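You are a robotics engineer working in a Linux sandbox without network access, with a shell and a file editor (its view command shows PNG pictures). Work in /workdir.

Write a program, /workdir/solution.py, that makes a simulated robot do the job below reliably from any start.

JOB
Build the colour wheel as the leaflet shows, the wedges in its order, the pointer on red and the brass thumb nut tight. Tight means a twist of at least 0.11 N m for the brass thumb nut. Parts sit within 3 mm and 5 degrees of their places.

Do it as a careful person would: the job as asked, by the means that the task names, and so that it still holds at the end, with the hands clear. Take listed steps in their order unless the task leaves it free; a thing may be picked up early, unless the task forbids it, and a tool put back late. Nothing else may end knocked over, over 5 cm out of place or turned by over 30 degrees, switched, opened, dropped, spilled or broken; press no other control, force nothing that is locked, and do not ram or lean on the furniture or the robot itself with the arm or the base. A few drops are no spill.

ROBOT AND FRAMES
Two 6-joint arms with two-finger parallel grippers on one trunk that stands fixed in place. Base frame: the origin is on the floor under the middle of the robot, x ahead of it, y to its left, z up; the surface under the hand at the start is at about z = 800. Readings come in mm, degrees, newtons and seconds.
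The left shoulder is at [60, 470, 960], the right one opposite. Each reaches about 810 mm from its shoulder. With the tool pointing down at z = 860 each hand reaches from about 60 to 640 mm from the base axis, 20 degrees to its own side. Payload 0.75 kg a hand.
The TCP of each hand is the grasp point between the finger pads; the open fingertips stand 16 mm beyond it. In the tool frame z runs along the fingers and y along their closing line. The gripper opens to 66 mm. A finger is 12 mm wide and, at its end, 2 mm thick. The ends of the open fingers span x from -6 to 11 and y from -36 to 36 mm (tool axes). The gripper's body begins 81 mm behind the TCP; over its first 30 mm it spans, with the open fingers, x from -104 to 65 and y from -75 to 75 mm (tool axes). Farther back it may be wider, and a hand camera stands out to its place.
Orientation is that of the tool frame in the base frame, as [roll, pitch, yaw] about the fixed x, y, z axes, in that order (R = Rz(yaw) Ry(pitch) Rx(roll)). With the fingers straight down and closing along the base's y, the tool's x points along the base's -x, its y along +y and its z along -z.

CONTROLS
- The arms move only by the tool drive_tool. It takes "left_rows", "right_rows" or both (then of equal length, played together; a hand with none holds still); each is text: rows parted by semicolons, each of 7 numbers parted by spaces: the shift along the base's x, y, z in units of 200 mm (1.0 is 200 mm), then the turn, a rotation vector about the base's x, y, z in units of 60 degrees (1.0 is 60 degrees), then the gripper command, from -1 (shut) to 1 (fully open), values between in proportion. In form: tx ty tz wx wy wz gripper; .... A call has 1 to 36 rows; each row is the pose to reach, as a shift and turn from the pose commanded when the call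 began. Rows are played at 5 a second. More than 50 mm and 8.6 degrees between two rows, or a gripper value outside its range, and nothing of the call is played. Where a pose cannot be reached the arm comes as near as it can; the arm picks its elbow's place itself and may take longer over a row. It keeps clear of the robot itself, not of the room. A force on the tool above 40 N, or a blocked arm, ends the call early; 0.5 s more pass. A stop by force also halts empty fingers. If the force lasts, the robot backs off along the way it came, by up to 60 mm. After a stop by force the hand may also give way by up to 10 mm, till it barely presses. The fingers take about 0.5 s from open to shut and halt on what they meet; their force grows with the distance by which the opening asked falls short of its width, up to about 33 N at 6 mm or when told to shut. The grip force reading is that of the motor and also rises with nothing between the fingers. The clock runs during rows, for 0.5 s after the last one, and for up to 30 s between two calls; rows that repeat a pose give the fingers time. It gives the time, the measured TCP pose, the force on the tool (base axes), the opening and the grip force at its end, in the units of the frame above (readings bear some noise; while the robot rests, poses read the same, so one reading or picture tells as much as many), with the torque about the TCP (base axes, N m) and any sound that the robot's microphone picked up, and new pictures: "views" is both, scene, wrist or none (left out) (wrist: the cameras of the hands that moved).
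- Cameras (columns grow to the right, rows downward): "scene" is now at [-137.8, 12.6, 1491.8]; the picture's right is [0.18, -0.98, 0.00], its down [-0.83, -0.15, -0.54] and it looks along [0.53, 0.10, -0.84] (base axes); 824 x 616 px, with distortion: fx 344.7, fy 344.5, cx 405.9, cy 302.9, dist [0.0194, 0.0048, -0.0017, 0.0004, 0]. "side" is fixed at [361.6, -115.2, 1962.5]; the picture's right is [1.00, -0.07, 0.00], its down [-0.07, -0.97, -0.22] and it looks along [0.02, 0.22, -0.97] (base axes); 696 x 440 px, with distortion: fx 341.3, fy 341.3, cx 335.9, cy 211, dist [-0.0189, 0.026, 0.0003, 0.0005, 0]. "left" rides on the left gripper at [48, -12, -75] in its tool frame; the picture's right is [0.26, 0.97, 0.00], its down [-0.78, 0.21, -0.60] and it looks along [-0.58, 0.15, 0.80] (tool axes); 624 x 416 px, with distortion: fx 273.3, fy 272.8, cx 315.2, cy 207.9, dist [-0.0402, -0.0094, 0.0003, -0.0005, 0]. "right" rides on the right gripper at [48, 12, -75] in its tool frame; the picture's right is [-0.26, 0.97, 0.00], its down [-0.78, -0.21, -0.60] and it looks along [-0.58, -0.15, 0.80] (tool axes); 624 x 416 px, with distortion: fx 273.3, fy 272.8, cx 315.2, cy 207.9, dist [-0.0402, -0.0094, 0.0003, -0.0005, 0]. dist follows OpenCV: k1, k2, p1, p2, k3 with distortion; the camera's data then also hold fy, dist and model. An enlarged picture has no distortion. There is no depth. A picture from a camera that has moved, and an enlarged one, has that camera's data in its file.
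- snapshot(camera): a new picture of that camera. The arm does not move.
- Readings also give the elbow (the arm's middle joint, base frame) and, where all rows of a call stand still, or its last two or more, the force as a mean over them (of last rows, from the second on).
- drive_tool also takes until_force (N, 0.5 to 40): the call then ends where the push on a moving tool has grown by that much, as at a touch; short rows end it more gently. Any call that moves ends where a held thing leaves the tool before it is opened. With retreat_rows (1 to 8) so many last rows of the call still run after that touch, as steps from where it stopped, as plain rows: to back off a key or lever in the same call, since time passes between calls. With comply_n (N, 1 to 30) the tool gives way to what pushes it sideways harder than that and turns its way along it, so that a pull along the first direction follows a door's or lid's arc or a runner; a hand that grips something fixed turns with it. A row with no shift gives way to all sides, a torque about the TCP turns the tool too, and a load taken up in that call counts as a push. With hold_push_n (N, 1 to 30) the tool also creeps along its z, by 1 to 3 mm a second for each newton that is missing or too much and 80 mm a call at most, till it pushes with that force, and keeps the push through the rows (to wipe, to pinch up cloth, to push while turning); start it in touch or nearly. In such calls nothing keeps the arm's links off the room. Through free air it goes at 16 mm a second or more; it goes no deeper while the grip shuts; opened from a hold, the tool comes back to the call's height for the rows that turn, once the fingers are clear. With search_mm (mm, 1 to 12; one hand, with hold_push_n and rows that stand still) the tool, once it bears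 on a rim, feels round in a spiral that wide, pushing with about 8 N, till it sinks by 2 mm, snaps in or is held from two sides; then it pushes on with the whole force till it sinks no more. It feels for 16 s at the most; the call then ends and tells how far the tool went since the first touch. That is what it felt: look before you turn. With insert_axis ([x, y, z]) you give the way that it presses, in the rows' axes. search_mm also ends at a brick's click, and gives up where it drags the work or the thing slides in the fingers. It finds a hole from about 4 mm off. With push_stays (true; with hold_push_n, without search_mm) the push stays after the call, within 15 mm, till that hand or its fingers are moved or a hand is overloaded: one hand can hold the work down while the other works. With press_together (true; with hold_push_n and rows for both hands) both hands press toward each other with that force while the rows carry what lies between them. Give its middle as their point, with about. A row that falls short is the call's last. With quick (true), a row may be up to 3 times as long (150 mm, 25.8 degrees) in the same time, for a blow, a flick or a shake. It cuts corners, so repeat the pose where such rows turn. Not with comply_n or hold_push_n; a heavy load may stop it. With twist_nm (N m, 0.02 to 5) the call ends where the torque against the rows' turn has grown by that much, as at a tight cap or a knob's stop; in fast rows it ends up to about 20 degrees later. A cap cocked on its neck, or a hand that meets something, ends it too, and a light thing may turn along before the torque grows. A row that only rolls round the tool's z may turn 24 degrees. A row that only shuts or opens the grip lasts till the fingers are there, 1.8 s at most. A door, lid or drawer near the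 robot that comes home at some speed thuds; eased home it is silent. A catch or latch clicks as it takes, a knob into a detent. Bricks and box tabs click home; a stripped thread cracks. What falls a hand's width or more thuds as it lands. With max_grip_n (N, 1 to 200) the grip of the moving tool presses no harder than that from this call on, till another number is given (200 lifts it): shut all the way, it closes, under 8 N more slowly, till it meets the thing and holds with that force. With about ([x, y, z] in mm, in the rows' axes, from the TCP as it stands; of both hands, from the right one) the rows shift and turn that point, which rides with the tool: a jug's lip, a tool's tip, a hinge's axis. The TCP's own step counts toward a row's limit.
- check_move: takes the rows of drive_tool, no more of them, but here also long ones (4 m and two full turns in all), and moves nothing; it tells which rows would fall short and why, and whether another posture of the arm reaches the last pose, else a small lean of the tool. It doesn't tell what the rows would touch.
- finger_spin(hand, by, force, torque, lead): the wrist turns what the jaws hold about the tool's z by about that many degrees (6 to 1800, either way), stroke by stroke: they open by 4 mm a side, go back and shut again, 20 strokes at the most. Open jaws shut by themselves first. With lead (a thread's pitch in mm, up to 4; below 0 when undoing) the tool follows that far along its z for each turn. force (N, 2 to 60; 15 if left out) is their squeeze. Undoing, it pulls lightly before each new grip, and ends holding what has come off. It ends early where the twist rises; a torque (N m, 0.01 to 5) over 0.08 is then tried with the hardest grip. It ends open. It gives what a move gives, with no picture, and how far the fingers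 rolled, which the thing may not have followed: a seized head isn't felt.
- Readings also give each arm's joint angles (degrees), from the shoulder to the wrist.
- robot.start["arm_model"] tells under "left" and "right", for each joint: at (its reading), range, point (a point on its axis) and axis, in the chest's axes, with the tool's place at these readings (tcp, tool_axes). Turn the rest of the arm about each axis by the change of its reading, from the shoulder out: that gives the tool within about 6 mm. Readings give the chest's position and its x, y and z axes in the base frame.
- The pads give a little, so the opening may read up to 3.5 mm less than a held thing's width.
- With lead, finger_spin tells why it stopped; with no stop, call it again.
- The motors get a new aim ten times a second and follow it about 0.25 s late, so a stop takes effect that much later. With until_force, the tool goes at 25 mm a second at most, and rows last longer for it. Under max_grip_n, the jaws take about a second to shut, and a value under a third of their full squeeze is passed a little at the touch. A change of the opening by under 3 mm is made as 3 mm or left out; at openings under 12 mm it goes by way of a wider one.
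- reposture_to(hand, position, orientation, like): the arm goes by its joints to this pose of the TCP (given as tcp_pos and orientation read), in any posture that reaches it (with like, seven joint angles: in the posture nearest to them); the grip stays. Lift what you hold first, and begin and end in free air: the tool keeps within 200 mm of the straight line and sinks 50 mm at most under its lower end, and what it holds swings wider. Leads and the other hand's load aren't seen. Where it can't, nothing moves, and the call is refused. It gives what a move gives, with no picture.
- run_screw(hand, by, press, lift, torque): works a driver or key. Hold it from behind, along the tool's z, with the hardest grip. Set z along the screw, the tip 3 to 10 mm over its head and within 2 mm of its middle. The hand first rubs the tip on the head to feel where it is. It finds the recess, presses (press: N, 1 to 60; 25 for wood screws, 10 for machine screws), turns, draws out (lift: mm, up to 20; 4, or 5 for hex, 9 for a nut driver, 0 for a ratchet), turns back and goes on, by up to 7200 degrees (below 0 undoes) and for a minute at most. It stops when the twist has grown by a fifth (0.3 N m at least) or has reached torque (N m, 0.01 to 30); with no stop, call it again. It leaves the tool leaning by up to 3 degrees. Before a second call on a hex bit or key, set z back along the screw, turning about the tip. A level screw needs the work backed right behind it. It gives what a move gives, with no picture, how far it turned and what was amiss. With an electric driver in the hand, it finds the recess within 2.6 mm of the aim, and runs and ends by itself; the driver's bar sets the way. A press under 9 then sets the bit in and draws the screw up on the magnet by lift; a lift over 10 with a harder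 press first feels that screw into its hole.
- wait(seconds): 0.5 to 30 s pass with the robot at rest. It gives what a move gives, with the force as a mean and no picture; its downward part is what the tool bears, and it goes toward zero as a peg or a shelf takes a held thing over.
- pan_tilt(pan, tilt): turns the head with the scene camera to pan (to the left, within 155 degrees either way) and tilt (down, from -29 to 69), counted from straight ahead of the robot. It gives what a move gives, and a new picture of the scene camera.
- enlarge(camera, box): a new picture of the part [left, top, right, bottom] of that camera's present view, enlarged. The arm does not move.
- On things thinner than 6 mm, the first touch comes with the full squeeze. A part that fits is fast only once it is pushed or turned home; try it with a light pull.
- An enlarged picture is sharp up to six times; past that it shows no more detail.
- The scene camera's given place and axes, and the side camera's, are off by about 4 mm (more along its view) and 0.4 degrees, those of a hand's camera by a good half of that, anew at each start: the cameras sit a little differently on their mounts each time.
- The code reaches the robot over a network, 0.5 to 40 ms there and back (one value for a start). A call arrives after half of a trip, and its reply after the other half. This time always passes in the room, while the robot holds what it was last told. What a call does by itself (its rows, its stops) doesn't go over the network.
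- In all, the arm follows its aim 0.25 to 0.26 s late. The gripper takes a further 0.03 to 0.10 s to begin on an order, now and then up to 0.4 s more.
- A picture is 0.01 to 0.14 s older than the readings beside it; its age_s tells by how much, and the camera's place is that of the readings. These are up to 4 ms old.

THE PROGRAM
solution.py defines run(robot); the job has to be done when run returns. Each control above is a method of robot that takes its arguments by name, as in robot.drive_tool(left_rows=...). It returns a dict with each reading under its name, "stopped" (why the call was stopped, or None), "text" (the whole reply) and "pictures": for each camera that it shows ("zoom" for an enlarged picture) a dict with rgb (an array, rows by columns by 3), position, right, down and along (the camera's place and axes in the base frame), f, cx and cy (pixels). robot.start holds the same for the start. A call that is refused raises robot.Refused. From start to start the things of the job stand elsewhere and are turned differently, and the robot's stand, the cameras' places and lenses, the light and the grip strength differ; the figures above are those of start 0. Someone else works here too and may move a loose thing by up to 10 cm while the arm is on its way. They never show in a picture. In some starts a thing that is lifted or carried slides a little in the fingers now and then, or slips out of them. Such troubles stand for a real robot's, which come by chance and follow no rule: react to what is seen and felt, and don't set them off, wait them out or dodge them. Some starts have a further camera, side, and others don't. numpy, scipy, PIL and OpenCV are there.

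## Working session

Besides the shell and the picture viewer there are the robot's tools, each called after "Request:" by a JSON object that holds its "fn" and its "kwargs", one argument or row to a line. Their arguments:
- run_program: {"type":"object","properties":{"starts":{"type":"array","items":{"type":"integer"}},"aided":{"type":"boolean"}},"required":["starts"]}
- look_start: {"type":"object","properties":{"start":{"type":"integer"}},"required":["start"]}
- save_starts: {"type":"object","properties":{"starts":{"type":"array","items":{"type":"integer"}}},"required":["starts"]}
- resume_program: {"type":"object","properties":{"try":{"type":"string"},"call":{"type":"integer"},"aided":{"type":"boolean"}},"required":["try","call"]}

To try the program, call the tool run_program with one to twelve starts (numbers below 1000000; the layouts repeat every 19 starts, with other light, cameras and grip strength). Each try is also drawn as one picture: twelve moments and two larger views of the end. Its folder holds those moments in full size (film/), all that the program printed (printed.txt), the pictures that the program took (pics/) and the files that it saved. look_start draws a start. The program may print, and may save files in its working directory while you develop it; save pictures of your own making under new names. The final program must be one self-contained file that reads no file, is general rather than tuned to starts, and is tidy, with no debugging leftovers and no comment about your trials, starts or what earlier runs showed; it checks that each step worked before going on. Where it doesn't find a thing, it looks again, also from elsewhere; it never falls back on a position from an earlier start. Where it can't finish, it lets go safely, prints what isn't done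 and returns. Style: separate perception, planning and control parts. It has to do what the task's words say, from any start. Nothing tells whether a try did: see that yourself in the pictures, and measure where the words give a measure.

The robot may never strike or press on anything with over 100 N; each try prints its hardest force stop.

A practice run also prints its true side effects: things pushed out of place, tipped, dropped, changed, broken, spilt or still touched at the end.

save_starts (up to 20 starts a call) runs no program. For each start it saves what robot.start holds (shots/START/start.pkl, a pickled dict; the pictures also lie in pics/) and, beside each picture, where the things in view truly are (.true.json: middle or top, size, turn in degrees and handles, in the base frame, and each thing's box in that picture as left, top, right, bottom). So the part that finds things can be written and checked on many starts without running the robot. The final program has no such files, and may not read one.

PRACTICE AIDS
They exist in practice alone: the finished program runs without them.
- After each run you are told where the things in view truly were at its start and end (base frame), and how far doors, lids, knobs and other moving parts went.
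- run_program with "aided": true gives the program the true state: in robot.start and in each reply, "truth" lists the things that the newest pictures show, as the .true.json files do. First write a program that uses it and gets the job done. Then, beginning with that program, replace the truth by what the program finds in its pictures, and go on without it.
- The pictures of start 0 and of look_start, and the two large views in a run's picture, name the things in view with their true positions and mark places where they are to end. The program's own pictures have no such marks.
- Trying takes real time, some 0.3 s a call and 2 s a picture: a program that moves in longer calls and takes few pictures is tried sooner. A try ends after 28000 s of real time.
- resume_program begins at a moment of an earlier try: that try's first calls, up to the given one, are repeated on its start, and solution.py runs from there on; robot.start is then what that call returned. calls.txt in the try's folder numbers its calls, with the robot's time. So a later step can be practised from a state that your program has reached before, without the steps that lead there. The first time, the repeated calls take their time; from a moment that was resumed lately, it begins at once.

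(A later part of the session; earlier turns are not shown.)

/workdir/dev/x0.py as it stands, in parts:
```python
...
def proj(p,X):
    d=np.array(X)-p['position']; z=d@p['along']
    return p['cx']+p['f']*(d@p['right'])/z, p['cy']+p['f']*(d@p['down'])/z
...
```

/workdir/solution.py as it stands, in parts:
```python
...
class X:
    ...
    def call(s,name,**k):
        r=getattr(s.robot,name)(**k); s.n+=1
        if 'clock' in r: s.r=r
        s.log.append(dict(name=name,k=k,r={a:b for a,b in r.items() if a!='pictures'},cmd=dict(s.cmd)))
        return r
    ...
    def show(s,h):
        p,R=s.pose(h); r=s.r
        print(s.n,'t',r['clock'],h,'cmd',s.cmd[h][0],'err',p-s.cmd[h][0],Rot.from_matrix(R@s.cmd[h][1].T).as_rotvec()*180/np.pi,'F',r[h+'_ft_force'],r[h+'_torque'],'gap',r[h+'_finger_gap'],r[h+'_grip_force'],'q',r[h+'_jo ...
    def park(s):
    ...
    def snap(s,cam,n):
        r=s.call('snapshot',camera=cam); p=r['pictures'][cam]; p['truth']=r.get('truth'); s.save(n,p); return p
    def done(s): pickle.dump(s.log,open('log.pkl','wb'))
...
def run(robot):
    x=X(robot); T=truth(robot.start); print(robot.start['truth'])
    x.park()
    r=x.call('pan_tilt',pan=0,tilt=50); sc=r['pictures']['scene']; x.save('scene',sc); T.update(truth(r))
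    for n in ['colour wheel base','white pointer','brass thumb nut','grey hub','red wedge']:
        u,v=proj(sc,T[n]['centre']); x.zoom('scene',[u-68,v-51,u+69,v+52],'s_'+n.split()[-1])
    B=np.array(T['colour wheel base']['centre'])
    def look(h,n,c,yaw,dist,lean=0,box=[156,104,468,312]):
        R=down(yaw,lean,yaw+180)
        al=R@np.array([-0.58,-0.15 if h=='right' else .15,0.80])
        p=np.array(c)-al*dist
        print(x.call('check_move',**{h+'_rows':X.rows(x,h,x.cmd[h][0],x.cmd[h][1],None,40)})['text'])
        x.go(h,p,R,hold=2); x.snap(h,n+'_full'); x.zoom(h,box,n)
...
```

View /workdir/v/m.png

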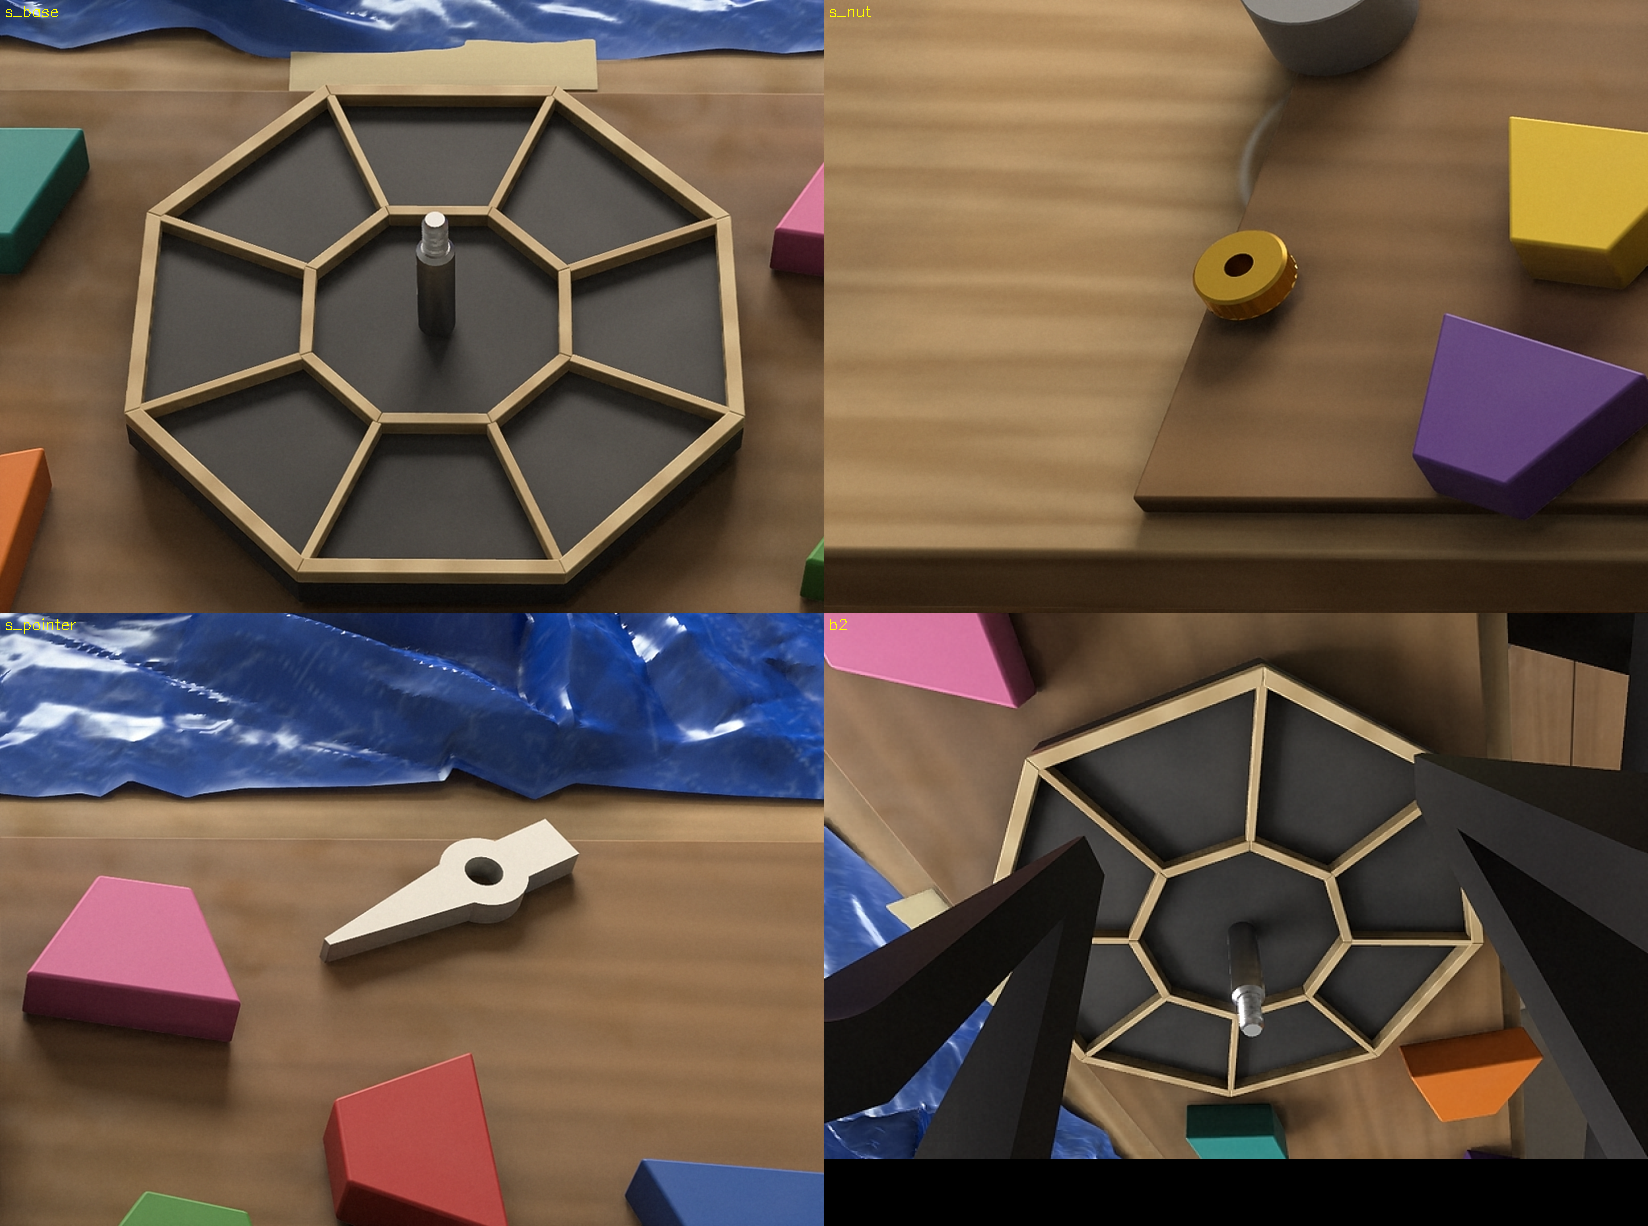

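View /workdir/v/m2.png

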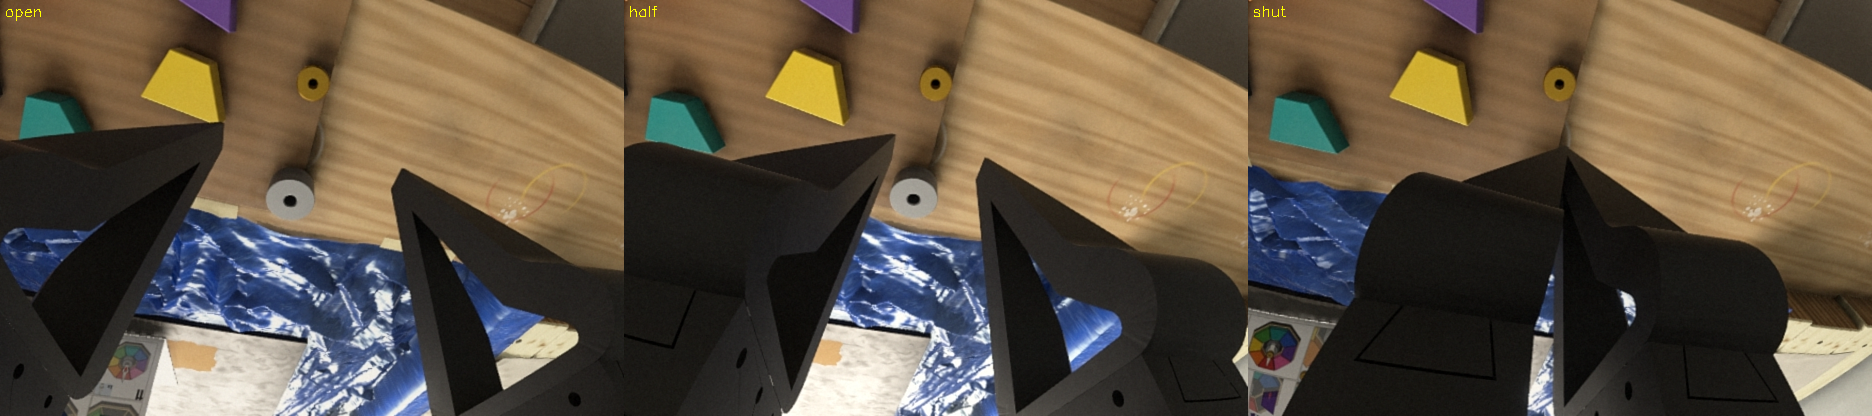

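```bash
cd /workdir; cat > dev/meas.py <<'E'
import cv2,pickle,numpy as np
np.set_printoptions(precision=2,suppress=True,linewidth=200)
R='runs/003_start6/'
def load(n):
    p=pickle.load(open(R+n+'.pkl','rb')); p['im']=cv2.imread(R+n+'.png'); p['K']=np.array([[p['f'],0,p['cx']],[0,p['f'],p['cy']],[0,0,1]]); return p
p=load('s_base')
a=96;b=a*np.tan(np.pi/8)
obj=np.array([[a,b,0],[a,-b,0],[b,a,0],[-b,a,0],[-a,b,0],[-a,-b,0],[-b,-a,0],[b,-a,0]],float)
img=np.array([(326,86),(557,86),(147,213),(125,411),(297,571),(568,570),(744,414),(730,216)],float)
ok,rv,tv=cv2.solvePnP(obj,img,p['K'],None)
Rm=cv2.Rodrigues(rv)[0]; C=-Rm.T@tv.ravel(); print('cam in obj',C,'-> obj pos',p['position']-C, cv2.projectPoints(obj,rv,tv,p['K'],None)[0][:,0]-img)
def rect(p,rv,tv,z,x0,x1,y0,y1,s):
    X,Y=np.meshgrid(np.arange(x0,x1,1/s),np.arange(y0,y1,1/s),indexing='ij')
    uv=cv2.projectPoints(np.c_[X.ravel(),Y.ravel(),X.ravel()*0+z],rv,tv,p['K'],None)[0].reshape(*X.shape,2).astype('f4')
    return cv2.remap(p['im'],uv[...,0],uv[...,1],cv2.INTER_CUBIC)
im=rect(p,rv,tv,0,-115,105,-6,6,8)
import matplotlib; matplotlib.use('Agg'); import matplotlib.pyplot as plt
f,ax=plt.subplots(3,1,figsize=(18,12))
im=rect(p,rv,tv,0,-115,105,8,14,8); ax[0].plot(np.arange(-115,105,1/8),im.mean(1)[:,::-1]); ax[0].set_xticks(np.arange(-115,105,5)); ax[0].grid()
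im=rect(p,rv,tv,0,-6,6,-105,105,8); ax[1].plot(np.arange(-105,105,1/8),im.mean(0)[:,::-1]); ax[1].set_xticks(np.arange(-105,105,5)); ax[1].grid()
from scipy.spatial.transform import Rotation as Rot
rv2=cv2.Rodrigues(Rm@Rot.from_euler('z',22.5,degrees=True).as_matrix())[0]
im=rect(p,rv2,tv,0,-80,-60,-15,15,8); ax[2].plot(np.arange(-15,15,1/8),im.mean(0)[:,::-1]); ax[2].set_xticks(np.arange(-15,15,1)); ax[2].grid()
plt.tight_layout(); plt.savefig('v/m.png',dpi=90)
E
python3 dev/meas.py
```

```text
cam in obj [-498.64  -14.9   663.85] -> obj pos [369.54  15.   837.45] [[-0.8   0.  ]
 [-0.21  0.88]
 [ 0.36 -0.51]
 [ 0.13  0.81]
 [ 0.65 -1.34]
 [-1.43  0.88]
 [ 1.1   0.47]
 [ 0.17 -1.19]]Traceback (most recent call last):
  File "/workdir/dev/meas.py", line 17, in <module>
    import matplotlib; matplotlib.use('Agg'); import matplotlib.pyplot as plt
    ^^^^^^^^^^^^^^^^^
ModuleNotFoundError: No module named 'matplotlib'
```

```bash
cd /workdir; cat > dev/meas.py <<'E'
import cv2,pickle,numpy as np
from scipy.spatial.transform import Rotation as Rot
np.set_printoptions(precision=2,suppress=True,linewidth=200)
R='runs/003_start6/'
def load(n):
    p=pickle.load(open(R+n+'.pkl','rb')); p['im']=cv2.imread(R+n+'.png'); p['K']=np.array([[p['f'],0,p['cx']],[0,p['f'],p['cy']],[0,0,1]]); return p
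p=load('s_base')
Rc=np.array([p['right'],p['down'],p['along']]); 
def rect(p,z,x0,x1,y0,y1,s,C=None):
    Rc=np.array([p['right'],p['down'],p['along']]); C=p['position'] if C is None else C
    X,Y=np.meshgrid(np.arange(x1,x0,-1/s),np.arange(y1,y0,-1/s),indexing='ij')
    P=(np.stack([X,Y,X*0+z],-1)-C)@Rc.T
    im=cv2.remap(p['im'],(p['cx']+p['f']*P[...,0]/P[...,2]).astype('f4'),(p['cy']+p['f']*P[...,1]/P[...,2]).astype('f4'),cv2.INTER_CUBIC)
    for x in np.arange(np.ceil(x0/10)*10,x1,10): cv2.line(im,(0,int((x1-x)*s)),(im.shape[1],int((x1-x)*s)),(0,255,0),1); cv2.putText(im,str(int(x)),(0,int((x1-x)*s)),0,.4,(255,255,0))
    for y in np.arange(np.ceil(y0/10)*10,y1,10): cv2.line(im,(int((y1-y)*s),0),(int((y1-y)*s),im.shape[0]),(0,255,0),1); cv2.putText(im,str(int(y)),(int((y1-y)*s),12),0,.4,(255,255,0))
    return im
C=np.array([-498.64,-14.9,663.85])
a=rect(p,0,-105,5,-105,5,8,C)
q=load('s_pointer'); 
b=rect(q,819+837.45-829,395,505,-295,-185,8)
cv2.imwrite('v/m.png',np.hstack([a,b]))
E
python3 dev/meas.py
```

```text
(no output)
```

View /workdir/v/m.png

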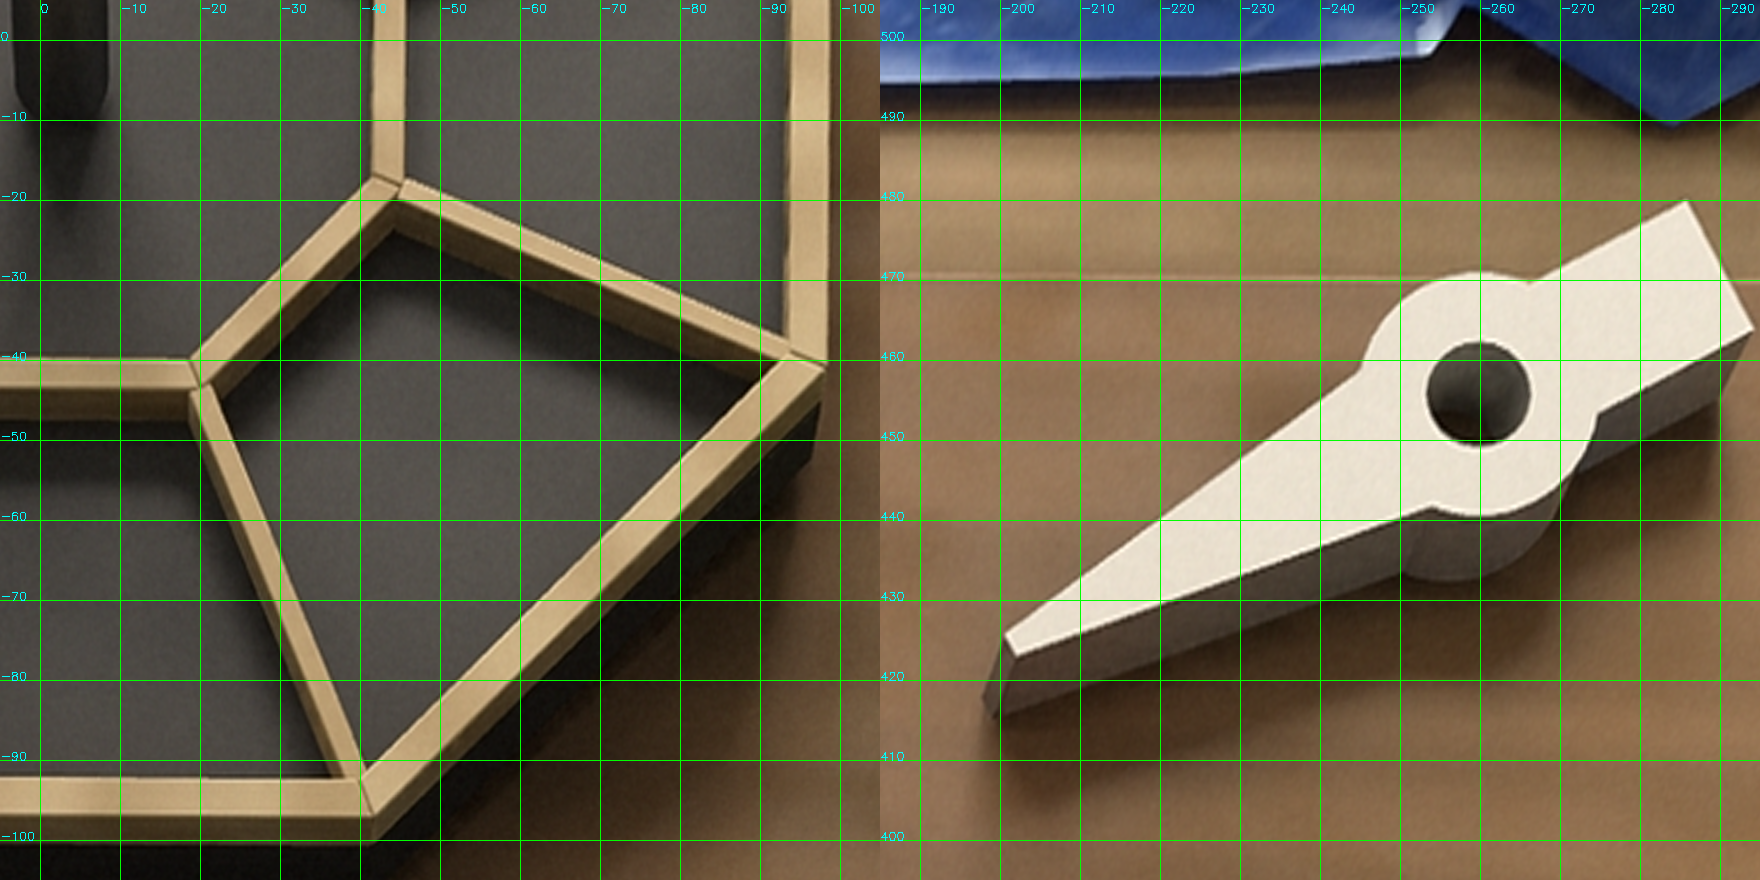

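```bash
cd /workdir/dev; cat > a_geom.py <<'E'
"""Build the colour wheel: eight wedges, the hub, the pointer and the thumb nut.

Lengths are in mm and angles in degrees. A pose is a 4 x 4 matrix, in the robot's
base frame unless its name says otherwise.
"""
import itertools

import cv2
import numpy as np
from scipy.spatial.transform import Rotation


# =============================================================================
# Geometry
# =============================================================================

UP = np.array([0.0, 0.0, 1.0])


def unit(v):
    v = np.asarray(v, float)
    return v / np.maximum(np.linalg.norm(v, axis=-1, keepdims=True), 1e-12)


def wrap(angle):
    return (angle + 180.0) % 360.0 - 180.0


def heading(angle):
    return np.array([np.cos(np.radians(angle)), np.sin(np.radians(angle)), 0.0])


def bearing(v):
    return np.degrees(np.arctan2(v[1], v[0]))


def make_pose(rotation=None, position=None):
    pose = np.eye(4)
    if rotation is not None:
        pose[:3, :3] = rotation
    if position is not None:
        pose[:3, 3] = position
    return pose


def shift(x, y=None, z=None):
    return make_pose(position=x if y is None else (x, y, z))


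def turn(rotvec):
    return make_pose(cv2.Rodrigues(np.radians(np.asarray(rotvec, float)))[0])


def turn_z(angle):
    return turn(UP * angle)


def turn_about(point, rotvec):
    return shift(point) @ turn(rotvec) @ shift(-np.asarray(point))


def inverse(pose):
    rotation = pose[:3, :3].T
    return make_pose(rotation, -rotation @ pose[:3, 3])


def apply(pose, points):
    return np.asarray(points, float) @ pose[:3, :3].T + pose[:3, 3]


def rotvec_of(pose):
    return Rotation.from_matrix(pose[:3, :3]).as_rotvec(degrees=True)


def difference(goal, pose):
    """Shift and turn, about the base's axes, that take pose to goal."""
    return goal[:3, 3] - pose[:3, 3], rotvec_of(goal @ inverse(pose))


def angle_between(a, b):
    return np.degrees(np.arccos(np.clip(unit(a) @ unit(b), -1.0, 1.0)))


def swing(a, b):
    """Rotation vector of the least turn that takes direction a to direction b."""
    return unit(np.cross(a, b)) * angle_between(a, b)


def tilt_of(pose):
    return angle_between(pose[:3, 2], UP)


def yaw_of(pose):
    return bearing(pose[:3, 0])


def levelled(pose):
    return turn_about(pose[:3, 3], swing(pose[:3, 2], UP)) @ pose


def blend(a, b, share):
    move, rotvec = difference(b, a)
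    return make_pose(turn(share * rotvec)[:3, :3] @ a[:3, :3], a[:3, 3] + share * move)


def circle(radius, count=48, start=0.0):
    angles = np.radians(start + np.arange(count) * 360.0 / count)
    return radius * np.column_stack([np.cos(angles), np.sin(angles)])


def octagon(apothem):
    return circle(apothem / np.cos(np.pi / 8), 8, -22.5)


E
cat > k_kin.py <<'E'
class Kinematics:
    """One arm: waist, shoulder, elbow, forearm roll, wrist pitch and wrist roll.

    Joint angles are counted here so that zero is the arm stretched straight up.
    """

    def __init__(self, model, chest):
        real = [i for i, axis in enumerate(model["axis"]) if np.any(axis)]
        points = np.array(model["point"], float)[real] + chest
        tool = make_pose(np.array(model["tool_axes"], float).T, np.add(model["tcp"], chest))
        self.shoulder = points[1]
        self.upper = np.linalg.norm(points[2] - points[1])
        self.fore = np.linalg.norm(points[4] - points[2])
        self.hand = np.linalg.norm(tool[:3, 3] - points[4])
        mirror = np.sign(model["axis"][0][2])
        self.signs = np.array([mirror, 1, 1, mirror, 1, mirror])
        self.real = real
        upper = points[2] - points[1]
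        ahead = heading(mirror * model["at"][0])
        crank = np.degrees(np.arctan2(upper @ ahead, upper[2])) - model["at"][1]
        self.zero = np.array([0, crank, -crank, 0, 0, 0])
        limits = np.array(model["range"], float)[real].T * self.signs + self.zero
        self.low, self.high = limits.min(axis=0), limits.max(axis=0)

    def from_readings(self, angles):
        return np.array(angles, float)[self.real] * self.signs + self.zero

    def frames(self, q):
        """Poses of the six joints (each turns about its own z or y) and of the tool."""
        pose, frames = shift(self.shoulder), []
        lengths = (0, self.upper, self.fore, 0, self.hand, 0)
        for angle, axis, length in zip(q, (2, 1, 1, 2, 1, 2), lengths):
            pose = pose @ turn(np.eye(3)[axis] * angle)
            frames.append((pose[:3, 3], pose[:3, axis]))
            pose = pose @ shift(0, 0, length)
        return frames, pose

    def forward(self, q):
        return self.frames(q)[1]

    def jacobian(self, q):
        """Shift (mm) and turn (degrees) of the tool for one degree of each joint."""
        frames, tool = self.frames(q)
        return np.column_stack([np.r_[np.radians(np.cross(axis, tool[:3, 3] - point)), axis]
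                                for point, axis in frames])

    def spare_reach(self, pose):
        wrist = pose[:3, 3] - self.hand * pose[:3, 2]
        return self.upper + self.fore - np.linalg.norm(wrist - self.shoulder)

    def solve(self, pose):
        """Joint angles for a tool pose, elbow up; the arm stretches if it is too far."""
        wrist = pose[:3, 3] - self.hand * pose[:3, 2] - self.shoulder
        reach = min(np.linalg.norm(wrist), self.upper + self.fore - 1e-6)
        cosine = (reach ** 2 - self.upper ** 2 - self.fore ** 2) / (2 * self.upper * self.fore)
        elbow = np.arccos(np.clip(cosine, -1, 1))
        shoulder = (np.arctan2(np.hypot(*wrist[:2]), wrist[2])
                    - np.arctan2(self.fore * np.sin(elbow), self.upper + self.fore * cosine))
        waist = bearing(wrist)
        forearm = turn_z(waist) @ turn([0, np.degrees(shoulder + elbow), 0])
        r = forearm[:3, :3].T @ pose[:3, :3]
        return np.r_[waist, np.degrees([shoulder, elbow, np.arctan2(r[1, 2], r[0, 2]),
                                        np.arccos(np.clip(r[2, 2], -1, 1)),
                                        np.arctan2(r[2, 1], -r[2, 0])])]

    def joint_room(self, q):
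        return min((q - self.low).min(), (self.high - q).min())


E
cat > t1.py <<'E'
import pickle
exec(open('/workdir/dev/a_geom.py').read()+open('/workdir/dev/k_kin.py').read())
np.set_printoptions(precision=2,suppress=True,linewidth=200)
s=pickle.load(open('/workdir/shots/6/start.pkl','rb'))
L=pickle.load(open('/workdir/runs/003_start6/log.pkl','rb'))
for h in ('left','right'):
    K=Kinematics(s['arm_model'][h],np.array(s['chest position'])); print(K.upper,K.fore,K.hand,K.zero,K.low,K.high,K.shoulder)
    for l in [l for l in L if l['name']=='drive_tool' and h+'_rows' in l['k']][:9]:
        r=l['r']; T=make_pose(Rotation.from_euler('xyz',r[h+'_orientation'],degrees=True).as_matrix(),r[h+'_tcp_pos'])
        q=K.from_readings(r[h+'_joint angles']); qc=K.solve(make_pose(l['cmd'][h][1],l['cmd'][h][0]))
        w=np.r_[r[h+'_ft_force'],r[h+'_torque']]; J=K.jacobian(q); tau=np.degrees(J[:3].T@w[:3])/1000+J[3:].T@w[3:]
        print(K.solve(T)-q,'cmd-q',qc-K.solve(T),'tau',tau)
E
python3 t1.py
```

```text
305.81723300036583 300.0274820745593 199.71281881742075 [  0.    11.23 -11.23   0.     0.     0.  ] [-175.    -92.77   -9.23 -175.   -105.   -175.  ] [175.    81.23 166.77 175.   126.   175.  ] [ 59.9 470.1 960. ]
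[-0.01 -0.   -0.06 -0.1  -0.01 -0.03] cmd-q [-1.39 -0.11  0.92  0.8  -1.34 -1.37] tau [-0.04 -0.12 -2.44 -0.04 -1.13 -0.04]
[-0.04 -0.01 -0.02  0.06 -0.08 -0.08] cmd-q [-0.61  1.72 -0.02  0.84 -1.29 -0.77] tau [ 0.1  -0.39  0.52  0.03  0.87  0.02]
[ 0.03  0.03 -0.01  0.03 -0.   -0.15] cmd-q [-0.99  1.67 -0.39  0.87 -0.49 -1.7 ] tau [ 0.13 -1.48 -1.96  0.16 -0.2   0.06]
[ 0.01  0.05 -0.05 -0.04  0.01  0.07] cmd-q [-0.53  0.74  0.06  0.94 -2.02 -1.18] tau [-0.23  1.09  3.91 -0.18  1.63 -0.06]
[ 0.03  0.06 -0.05 -0.02 -0.09 -0.07] cmd-q [-0.33  1.47 -1.44  0.23  0.1  -0.53] tau [-0.33  0.52  3.61  0.1   1.63  0.01]
[-0.03  0.02 -0.02 -0.04 -0.05  0.01] cmd-q [-0.41 -0.74 -0.83  1.04 -0.78 -0.65] tau [ 0.17  2.34  1.98  0.06  0.25 -0.01]
[-0.04  0.07  0.03  0.09 -0.04 -0.1 ] cmd-q [-0.43  0.98 -0.09  0.91 -0.45 -0.87] tau [ 0.06 -2.   -1.89  0.04 -0.12 -0.  ]
[ 0.03 -0.    0.01  0.01  0.01 -0.1 ] cmd-q [-0.23  1.19 -1.76  0.13  0.48 -0.13] tau [-0.65  0.79  4.14  0.    2.29 -0.01]
[ 0.01 -0.01 -0.04  0.04 -0.04 -0.09] cmd-q [-1.36 -0.38  0.    0.96 -0.53 -1.46] tau [ 0.19 -0.41 -3.3   0.03 -1.65 -0.01]
305.860589157871 300.026232186454 199.72636280671617 [  0.    11.23 -11.23   0.     0.     0.  ] [-175.    -92.77   -9.23 -175.   -105.   -175.  ] [175.    81.23 166.77 175.   126.   175.  ] [  59.9 -469.9  960. ]
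[-0.04 -0.06  0.    0.01 -0.09  0.04] cmd-q [ 1.08 -1.25  1.26 -1.21 -1.37  0.7 ] tau [ 0.25  1.32  1.71  0.15 -0.37  0.04]
[-0.05 -0.06  0.01 -0.04  0.   -0.01] cmd-q [ 0.73  1.28 -0.64 -0.36 -0.29  0.59] tau [-0.26  1.09  4.08 -0.1   2.49 -0.02]
[-0.01 -0.1   0.13 -0.04 -0.18  0.04] cmd-q [ 0.28  1.58 -2.27 -0.36  1.05 -0.06] tau [0.08 2.29 5.35 0.1  3.46 0.05]
[ 0.05  0.02 -0.04  0.    0.03  0.05] cmd-q [ 0.19 -2.09  1.13 -1.3  -1.76  0.19] tau [ 0.01  1.   -1.25  0.11 -1.71  0.05]
[-0.06  0.16 -0.25 -0.03  0.14  0.01] cmd-q [ 0.72  5.61 -5.51  7.33 14.68 29.47] tau [-0.36  0.58  1.65 -0.1   2.31 -0.01]
[-0.01 -0.07 -0.02  0.06 -0.01  0.  ] cmd-q [ -1.45   9.26 -17.48  13.94  16.71  17.03] tau [ 0.71 -0.03 -3.79  0.01 -2.33  0.05]
[-0.02  0.06 -0.04 -0.1  -0.04  0.07] cmd-q [  2.97  10.18 -18.81   8.    24.06  21.17] tau [ 0.5  -2.07 -2.3   0.01 -0.59 -0.02]
[ 0.01 -0.06  0.1   0.09 -0.11  0.04] cmd-q [ 13.06   2.16  -7.32 -20.29   2.64  48.73] tau [ 0.97  0.52  3.85 -0.1   2.17  0.05]
[-0.05 -0.05  0.04 -0.11 -0.03  0.1 ] cmd-q [ -2.93   7.38 -15.85  22.21  14.02   4.71] tau [-0.35  1.69  1.83  0.2   0.27  0.03]
```

```bash
cd /workdir/dev; cat > x1.py <<'E'
import pickle, time
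np.set_printoptions(precision=2,suppress=True,linewidth=220)
DOWN=make_pose(np.diag([-1.,1,-1]))
def down(p,yaw=0,lean=0,ld=0):
    return shift(p)@turn(lean*heading(ld-90))@turn_z(yaw)@DOWN
def truth(r): return {a['name']:a for a in r['truth']}
class X:
    def __init__(s,robot):
        s.robot=robot; s.r=dict(robot.start); s.log=[]; s.grip={'left':1,'right':1}; s.cmd={h:s.pose(h) for h in s.grip}; s.n=0
        s.K={h:Kinematics(robot.start['arm_model'][h],np.array(robot.start['chest position'])) for h in s.grip}
    def pose(s,h): return make_pose(Rotation.from_euler('xyz',s.r[h+'_orientation'],degrees=True).as_matrix(),s.r[h+'_tcp_pos'])
    def q(s,h): return s.K[h].solve(s.pose(h))
    def call(s,name,**k):
        r=getattr(s.robot,name)(**k); s.n+=1
        if 'clock' in r: s.r=r
        s.log.append(dict(name=name,k=k,r={a:b for a,b in r.items() if a!='pictures'},cmd=dict(s.cmd)))
        for key in r:
            if 'out of reach' in key: print('!!!',key,r[key])
        return r
    def play(s,h,poses,grip=None,**k):
        if grip is not None: s.grip[h]=grip
        rows=[]
        for P in poses:
            d,w=difference(P,s.cmd[h]); rows.append(' '.join('%.6f'%v for v in [*d/200,*w/60,s.grip[h]]))
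        s.cmd[h]=poses[-1]
        return s.call('drive_tool',**{h+'_rows':';'.join(rows)},**k)
    def go(s,h,T,grip=None,step=40,hold=0,show=True,**k):
        d,w=difference(T,s.cmd[h]); n=int(max(1,np.ceil(np.linalg.norm(d)/step),np.ceil(np.linalg.norm(w)/8)))
        r=s.play(h,[blend(s.cmd[h],T,min(1,(i+1)/n)) for i in range(n+hold)],grip,**k)
        if show: s.show(h)
        return r
    def show(s,h,tag=''):
        d,w=difference(s.pose(h),s.cmd[h]); r=s.r
        print(tag,s.n,'t',r['clock'],h[0],s.pose(h)[:3,3],'err',d,'cmd-q',s.K[h].solve(s.cmd[h])-s.q(h),'F',r[h+'_ft_force'],'gap',r[h+'_finger_gap'],r[h+'_grip_force'],r['stopped'] or '')
    def repost(s,h,T):
        r=s.call('reposture_to',hand=h,position=[float(v) for v in T[:3,3]],orientation=[float(v) for v in Rotation.from_matrix(T[:3,:3]).as_euler('xyz',degrees=True)]); s.cmd[h]=T; s.show(h,'repost'); return r
    def save(s,n,p):
        cv2.imwrite(n+'.png',p['rgb'][:,:,::-1]); q={k:v for k,v in p.items() if k!='rgb'}; q['r']={a:b for a,b in s.r.items() if a!='pictures'}; q['cmd']=dict(s.cmd); pickle.dump(q,open(n+'.pkl','wb'))
    def zoom(s,cam,box,n):
        r=s.call('enlarge',camera=cam,box=[int(b) for b in box]); p=r['pictures']['zoom']; p['truth']=r.get('truth'); s.save(n,p); return p
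    def snap(s,cam,n):
        r=s.call('snapshot',camera=cam); p=r['pictures'][cam]; p['truth']=r.get('truth'); s.save(n,p); return p
    def done(s): pickle.dump(dict(log=s.log,start={a:b for a,b in s.robot.start.items() if a!='pictures'}),open('log.pkl','wb'))
def proj(p,X):
    d=np.array(X)-p['position']; z=d@p['along']
    return p['cx']+p['f']*(d@p['right'])/z, p['cy']+p['f']*(d@p['down'])/z
E
cat > e2.py <<'E'
def run(robot):
    x=X(robot); T=truth(robot.start); B=np.array(T['colour wheel base']['centre'])
    x.repost('left',down([260,520,1090]))
    h='right'; K=x.K[h]
    x.repost(h,down([B[0]-30,B[1]-50,930],30))
    q0=K.solve(x.cmd[h]); t0=time.time()
    seq=list(np.arange(0.25,2.1,.25))+list(np.arange(1.75,-2.1,-.25))+list(np.arange(-1.75,0.1,.25))
    for i,a in enumerate(seq):
        x.play(h,[K.forward(q0+a*np.array([1,1,-1,1,1,1]))])
        print('%.2f'%a,(x.q(h)-q0)*[1,1,-1,1,1,1],x.r[h+'_ft_force'],x.r[h+'_torque'])
        if i%4==3: x.snap(h,'st%02d'%i)
    print('real',time.time()-t0)
    for i in range(3):
        x.call('wait',seconds=3); x.show(h,'wait')
    for amp,n in ((2,10),(2,16),(1.5,20)):
        x.play(h,[K.forward(q0+3*np.array([1,1,-1,1,1,1]))]); x.play(h,[K.forward(q0)]); x.show(h,'before')
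        x.play(h,[K.forward(q0+amp*(1-(i//2*2)/n)*(-1)**(i//2)*np.array([1,1,-1,1,1,1])*-1) for i in range(n)]+[K.forward(q0)]); x.show(h,'dither')
    x.done()
E
cat a_geom.py k_kin.py x1.py e2.py > ../solution.py
```

```text
(no output)
```

Request:
{"fn": "run_program", "kwargs": {
  "starts": [7],
  "aided": true
}}

```text
start 7: the program ran to its end; ended at 54 s after 54 calls; force stops 0; side effects: none; picture: runs/004_start7/film.png
truly, at the start (base frame, mm): colour wheel base middle [316.0, -80.0, 843.0], turned -90.0 degrees; red wedge middle [247.0, -321.0, 820.0], turned -16.0 degrees; orange wedge middle [266.0, 86.0, 820.0], turned -65.0 degrees; yellow wedge middle [445.0, 178.0, 821.0], turned -104.0 degrees; green wedge middle [271.0, -230.0, 820.0], turned 170.0 degrees; teal wedge middle [436.0, 76.0, 821.0], turned 166.0 degrees; blue wedge middle [277.0, -497.0, 817.0], turned -128.0 degrees; purple wedge middle [248.0, 172.0, 820.0], turned 2.0 degrees; pink wedge middle [366.0, -228.0, 820.0], turned 170.0 degrees; grey hub middle [411.0, 329.0, 821.0], turned 121.0 degrees; white pointer middle [357.0, -382.0, 814.0], turned -111.0 degrees; brass thumb nut middle [294.0, 335.0, 808.0], turned 112.0 degrees; colour wheel work board middle [316.0, -80.0, 804.0], turned -90.0 degrees
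truly, at the end (base frame, mm): colour wheel base middle [316.0, -80.0, 843.0], turned -90.0 degrees; red wedge middle [247.0, -321.0, 820.0], turned -16.0 degrees; orange wedge middle [266.0, 86.0, 820.0], turned -65.0 degrees; yellow wedge middle [445.0, 178.0, 821.0], turned -104.0 degrees; green wedge middle [271.0, -230.0, 820.0], turned 170.0 degrees; teal wedge middle [436.0, 76.0, 821.0], turned 166.0 degrees; blue wedge middle [277.0, -497.0, 817.0], turned -128.0 degrees; purple wedge middle [248.0, 172.0, 820.0], turned 2.0 degrees; pink wedge middle [366.0, -228.0, 820.0], turned 170.0 degrees; grey hub middle [411.0, 329.0, 821.0], turned 121.0 degrees; white pointer middle [357.0, -382.0, 814.0], turned -111.0 degrees; brass thumb nut middle [294.0, 335.0, 808.0], turned 112.0 degrees; colour wheel work board middle [316.0, -80.0, 804.0], turned -90.0 degrees
 -0.3  -0.42] [6.4, 10.6, -1.0] [-0.1, 0.1, -0.03]
-0.75 [-0.56  1.56 -0.57 -0.8  -0.44 -0.57] [7.6, 12.4, -0.3] [-0.23, 0.15, -0.04]
-1.00 [-0.9   1.12 -0.98 -0.85 -0.96 -0.88] [5.8, 9.7, -2.0] [-0.17, 0.1, 0.0]
-1.25 [-1.18  1.01 -1.04 -1.   -0.96 -1.1 ] [6.5, 10.4, -0.7] [-0.15, 0.17, -0.05]
-1.50 [-1.29  0.73 -1.29 -1.49 -1.17 -1.42] [8.3, 10.2, -0.2] [-0.18, 0.18, -0.08]
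-1.75 [-1.57  0.64 -1.37 -1.49 -1.16 -1.7 ] [6.9, 10.2, -1.3] [-0.14, 0.14, -0.04]
-2.00 [-1.95  0.14 -1.83 -1.71 -1.81 -1.87] [7.5, 10.5, -0.3] [-0.17, 0.19, -0.06]
-1.75 [-1.88  0.11 -1.96 -1.81 -1.87 -1.86] [7.8, 9.9, -0.3] [-0.18, 0.17, 0.0]
-1.50 [-1.52  0.11 -1.98 -1.72 -1.48 -1.55] [-0.7, -2.7, -3.9] [0.18, -0.17, 0.03]
-1.25 [-1.11  0.1  -1.96 -1.72 -1.43 -1.14] [-1.1, -2.6, -4.0] [0.04, -0.12, 0.05]
-1.00 [-1.08  0.04 -1.95 -1.04 -1.43 -1.08] [-4.7, -4.7, -4.4] [0.17, -0.17, 0.01]
-0.75 [-0.86  0.07 -1.76 -1.03 -1.27 -0.97] [-2.5, -3.9, -3.7] [0.16, -0.22, 0.07]
-0.50 [-0.65  0.07 -1.11 -0.69 -0.43 -0.49] [-5.5, -9.2, -2.9] [0.21, -0.16, 0.04]
-0.25 [-0.37  0.07 -0.87 -0.49 -0.27 -0.29] [-5.3, -8.5, -2.4] [0.12, -0.14, 0.0]
0.00 [-0.08  0.08 -0.87 -0.39 -0.33 -0.13] [-4.0, -6.8, -1.4] [0.04, -0.12, 0.03]
real 21.130286931991577
wait 43 t 31.2 r [ 285.3 -133.3  925.2] err [-0.7 -3.3 -4.8] cmd-q [-0.   -0.16 -0.75  0.39  0.29  0.06] F [-2.2, -5.4, 0.4] gap 65.9 0.0 
wait 44 t 34.7 r [ 285.2 -132.9  925.2] err [-0.8 -2.9 -4.8] cmd-q [-0.05 -0.21 -0.68  0.39  0.27  0.01] F [-2.7, -3.3, -0.4] gap 65.9 0.0 
wait 45 t 38.2 r [ 285.2 -132.8  925.2] err [-0.8 -2.8 -4.8] cmd-q [-0.05 -0.23 -0.66  0.39  0.26  0.01] F [-1.8, -2.8, 1.5] gap 65.9 0.1 
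before 47 t 39.7 r [ 282.6 -130.2  915.4] err [ -3.4  -0.2 -14.6] cmd-q [-0.21 -2.21  0.22 -0.38 -0.52 -0.05] F [6.9, 12.0, 0.0] gap 65.9 0.0 
dither 48 t 42.5 r [ 286.3 -132.9  921.9] err [ 0.3 -2.9 -8.1] cmd-q [ 0.17 -1.04 -0.14  0.2  -0.24  0.2 ] F [1.9, 2.3, 1.3] gap 65.9 0.0 
before 50 t 43.9 r [ 283.4 -130.5  915.1] err [ -2.6  -0.5 -14.9] cmd-q [-0.16 -2.24  0.2  -0.24 -0.42 -0.15] F [7.4, 10.6, -0.3] gap 65.9 0.1 
dither 51 t 47.9 r [ 284.3 -131.2  922.1] err [-1.7 -1.2 -7.9] cmd-q [-0.1  -1.03 -0.12 -0.   -0.19 -0.3 ] F [-2.9, -4.6, -1.0] gap 65.9 0.0 
before 53 t 49.5 r [ 283.4 -129.8  915.2] err [ -2.6   0.2 -14.8] cmd-q [-0.23 -2.27  0.28 -0.19 -0.38 -0.14] F [6.8, 10.2, -0.1] gap 65.9 0.0 
dither 54 t 54.3 r [ 283.4 -133.1  921.3] err [-2.6 -3.1 -8.7] cmd-q [-0.09 -0.94 -0.42  0.05 -0.33 -0.19] F [-2.8, -3.6, -1.4] gap 65.9 0.1
```

```bash
cd /workdir; head -22 runs/004_start7/printed.txt
```

```text
repost 1 t 2.2 l [ 262.4  519.3 1086.1] err [ 2.4 -0.7 -3.9] cmd-q [ 0.29 -1.01 -0.05  0.06  0.01  0.4 ] F [7.8, 0.3, 5.0] gap 65.9 0.1 
repost 2 t 3.3 r [ 287.2 -130.8  929.9] err [ 1.2 -0.8 -0.1] cmd-q [ 0.23 -0.2   0.27 -0.05 -0.38 -0.46] F [2.1, 1.9, 4.6] gap 65.9 0.2 
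0.25 [0.21 0.31 0.01 0.   0.16 0.51] [1.8, 1.8, 4.3] [-0.23, 0.13, 0.04]
0.50 [ 0.38  0.7  -0.07  0.39  0.39  0.63] [-3.6, -7.2, -0.4] [0.15, -0.18, 0.02]
0.75 [0.66 0.88 0.01 0.49 0.46 0.68] [-3.8, -7.3, 0.9] [-0.01, -0.09, 0.06]
1.00 [0.85 1.29 0.3  0.98 0.78 0.8 ] [-7.4, -9.0, -1.9] [0.15, -0.15, 0.03]
1.25 [1.03 1.59 0.73 1.04 1.23 0.96] [-6.0, -11.0, -2.0] [0.17, -0.18, 0.08]
1.50 [1.39 1.77 0.82 1.15 1.31 1.17] [-4.9, -6.5, -0.4] [-0.09, -0.01, 0.08]
1.75 [1.52 2.13 1.09 1.71 1.73 1.61] [-6.0, -10.5, -1.5] [0.17, -0.17, -0.01]
2.00 [1.89 2.18 1.12 1.73 1.71 1.98] [-6.0, -10.4, -1.5] [0.12, -0.13, 0.06]
1.75 [1.92 2.19 1.18 1.64 1.8  2.03] [-5.8, -8.5, -1.2] [0.21, -0.18, 0.02]
1.50 [1.51 2.25 1.29 1.63 1.86 1.74] [-4.8, -4.6, -1.5] [0.11, -0.02, -0.07]
1.25 [1.37 2.18 1.17 1.25 1.2  1.22] [2.8, 4.8, 2.1] [-0.06, 0.1, -0.03]
1.00 [1.16 2.19 1.18 1.15 1.25 1.14] [3.3, 5.5, 2.4] [-0.11, 0.17, -0.06]
0.75 [0.91 2.16 0.52 0.86 0.54 0.99] [5.0, 9.1, 1.0] [-0.17, 0.19, -0.03]
0.50 [0.47 2.17 0.39 0.8  0.54 0.67] [5.6, 8.3, 1.8] [-0.07, 0.14, -0.03]
0.25 [0.3  2.13 0.18 0.44 0.43 0.22] [6.2, 10.2, 1.0] [-0.15, 0.17, -0.04]
0.00 [-0.03  2.   -0.24  0.43  0.14 -0.  ] [7.0, 10.6, -0.2] [-0.12, 0.16, -0.05]
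-0.25 [-0.14  1.76 -0.39 -0.11 -0.1  -0.02] [7.3, 11.4, 0.2] [-0.19, 0.11, -0.03]
-0.50 [-0.48  1.68 -0.49 -0.22 -0.3  -0.42] [6.4, 10.6, -1.0] [-0.1, 0.1, -0.03]
-0.75 [-0.56  1.56 -0.57 -0.8  -0.44 -0.57] [7.6, 12.4, -0.3] [-0.23, 0.15, -0.04]
-1.00 [-0.9   1.12 -0.98 -0.85 -0.96 -0.88] [5.8, 9.7, -2.0] [-0.17, 0.1, 0.0]
```

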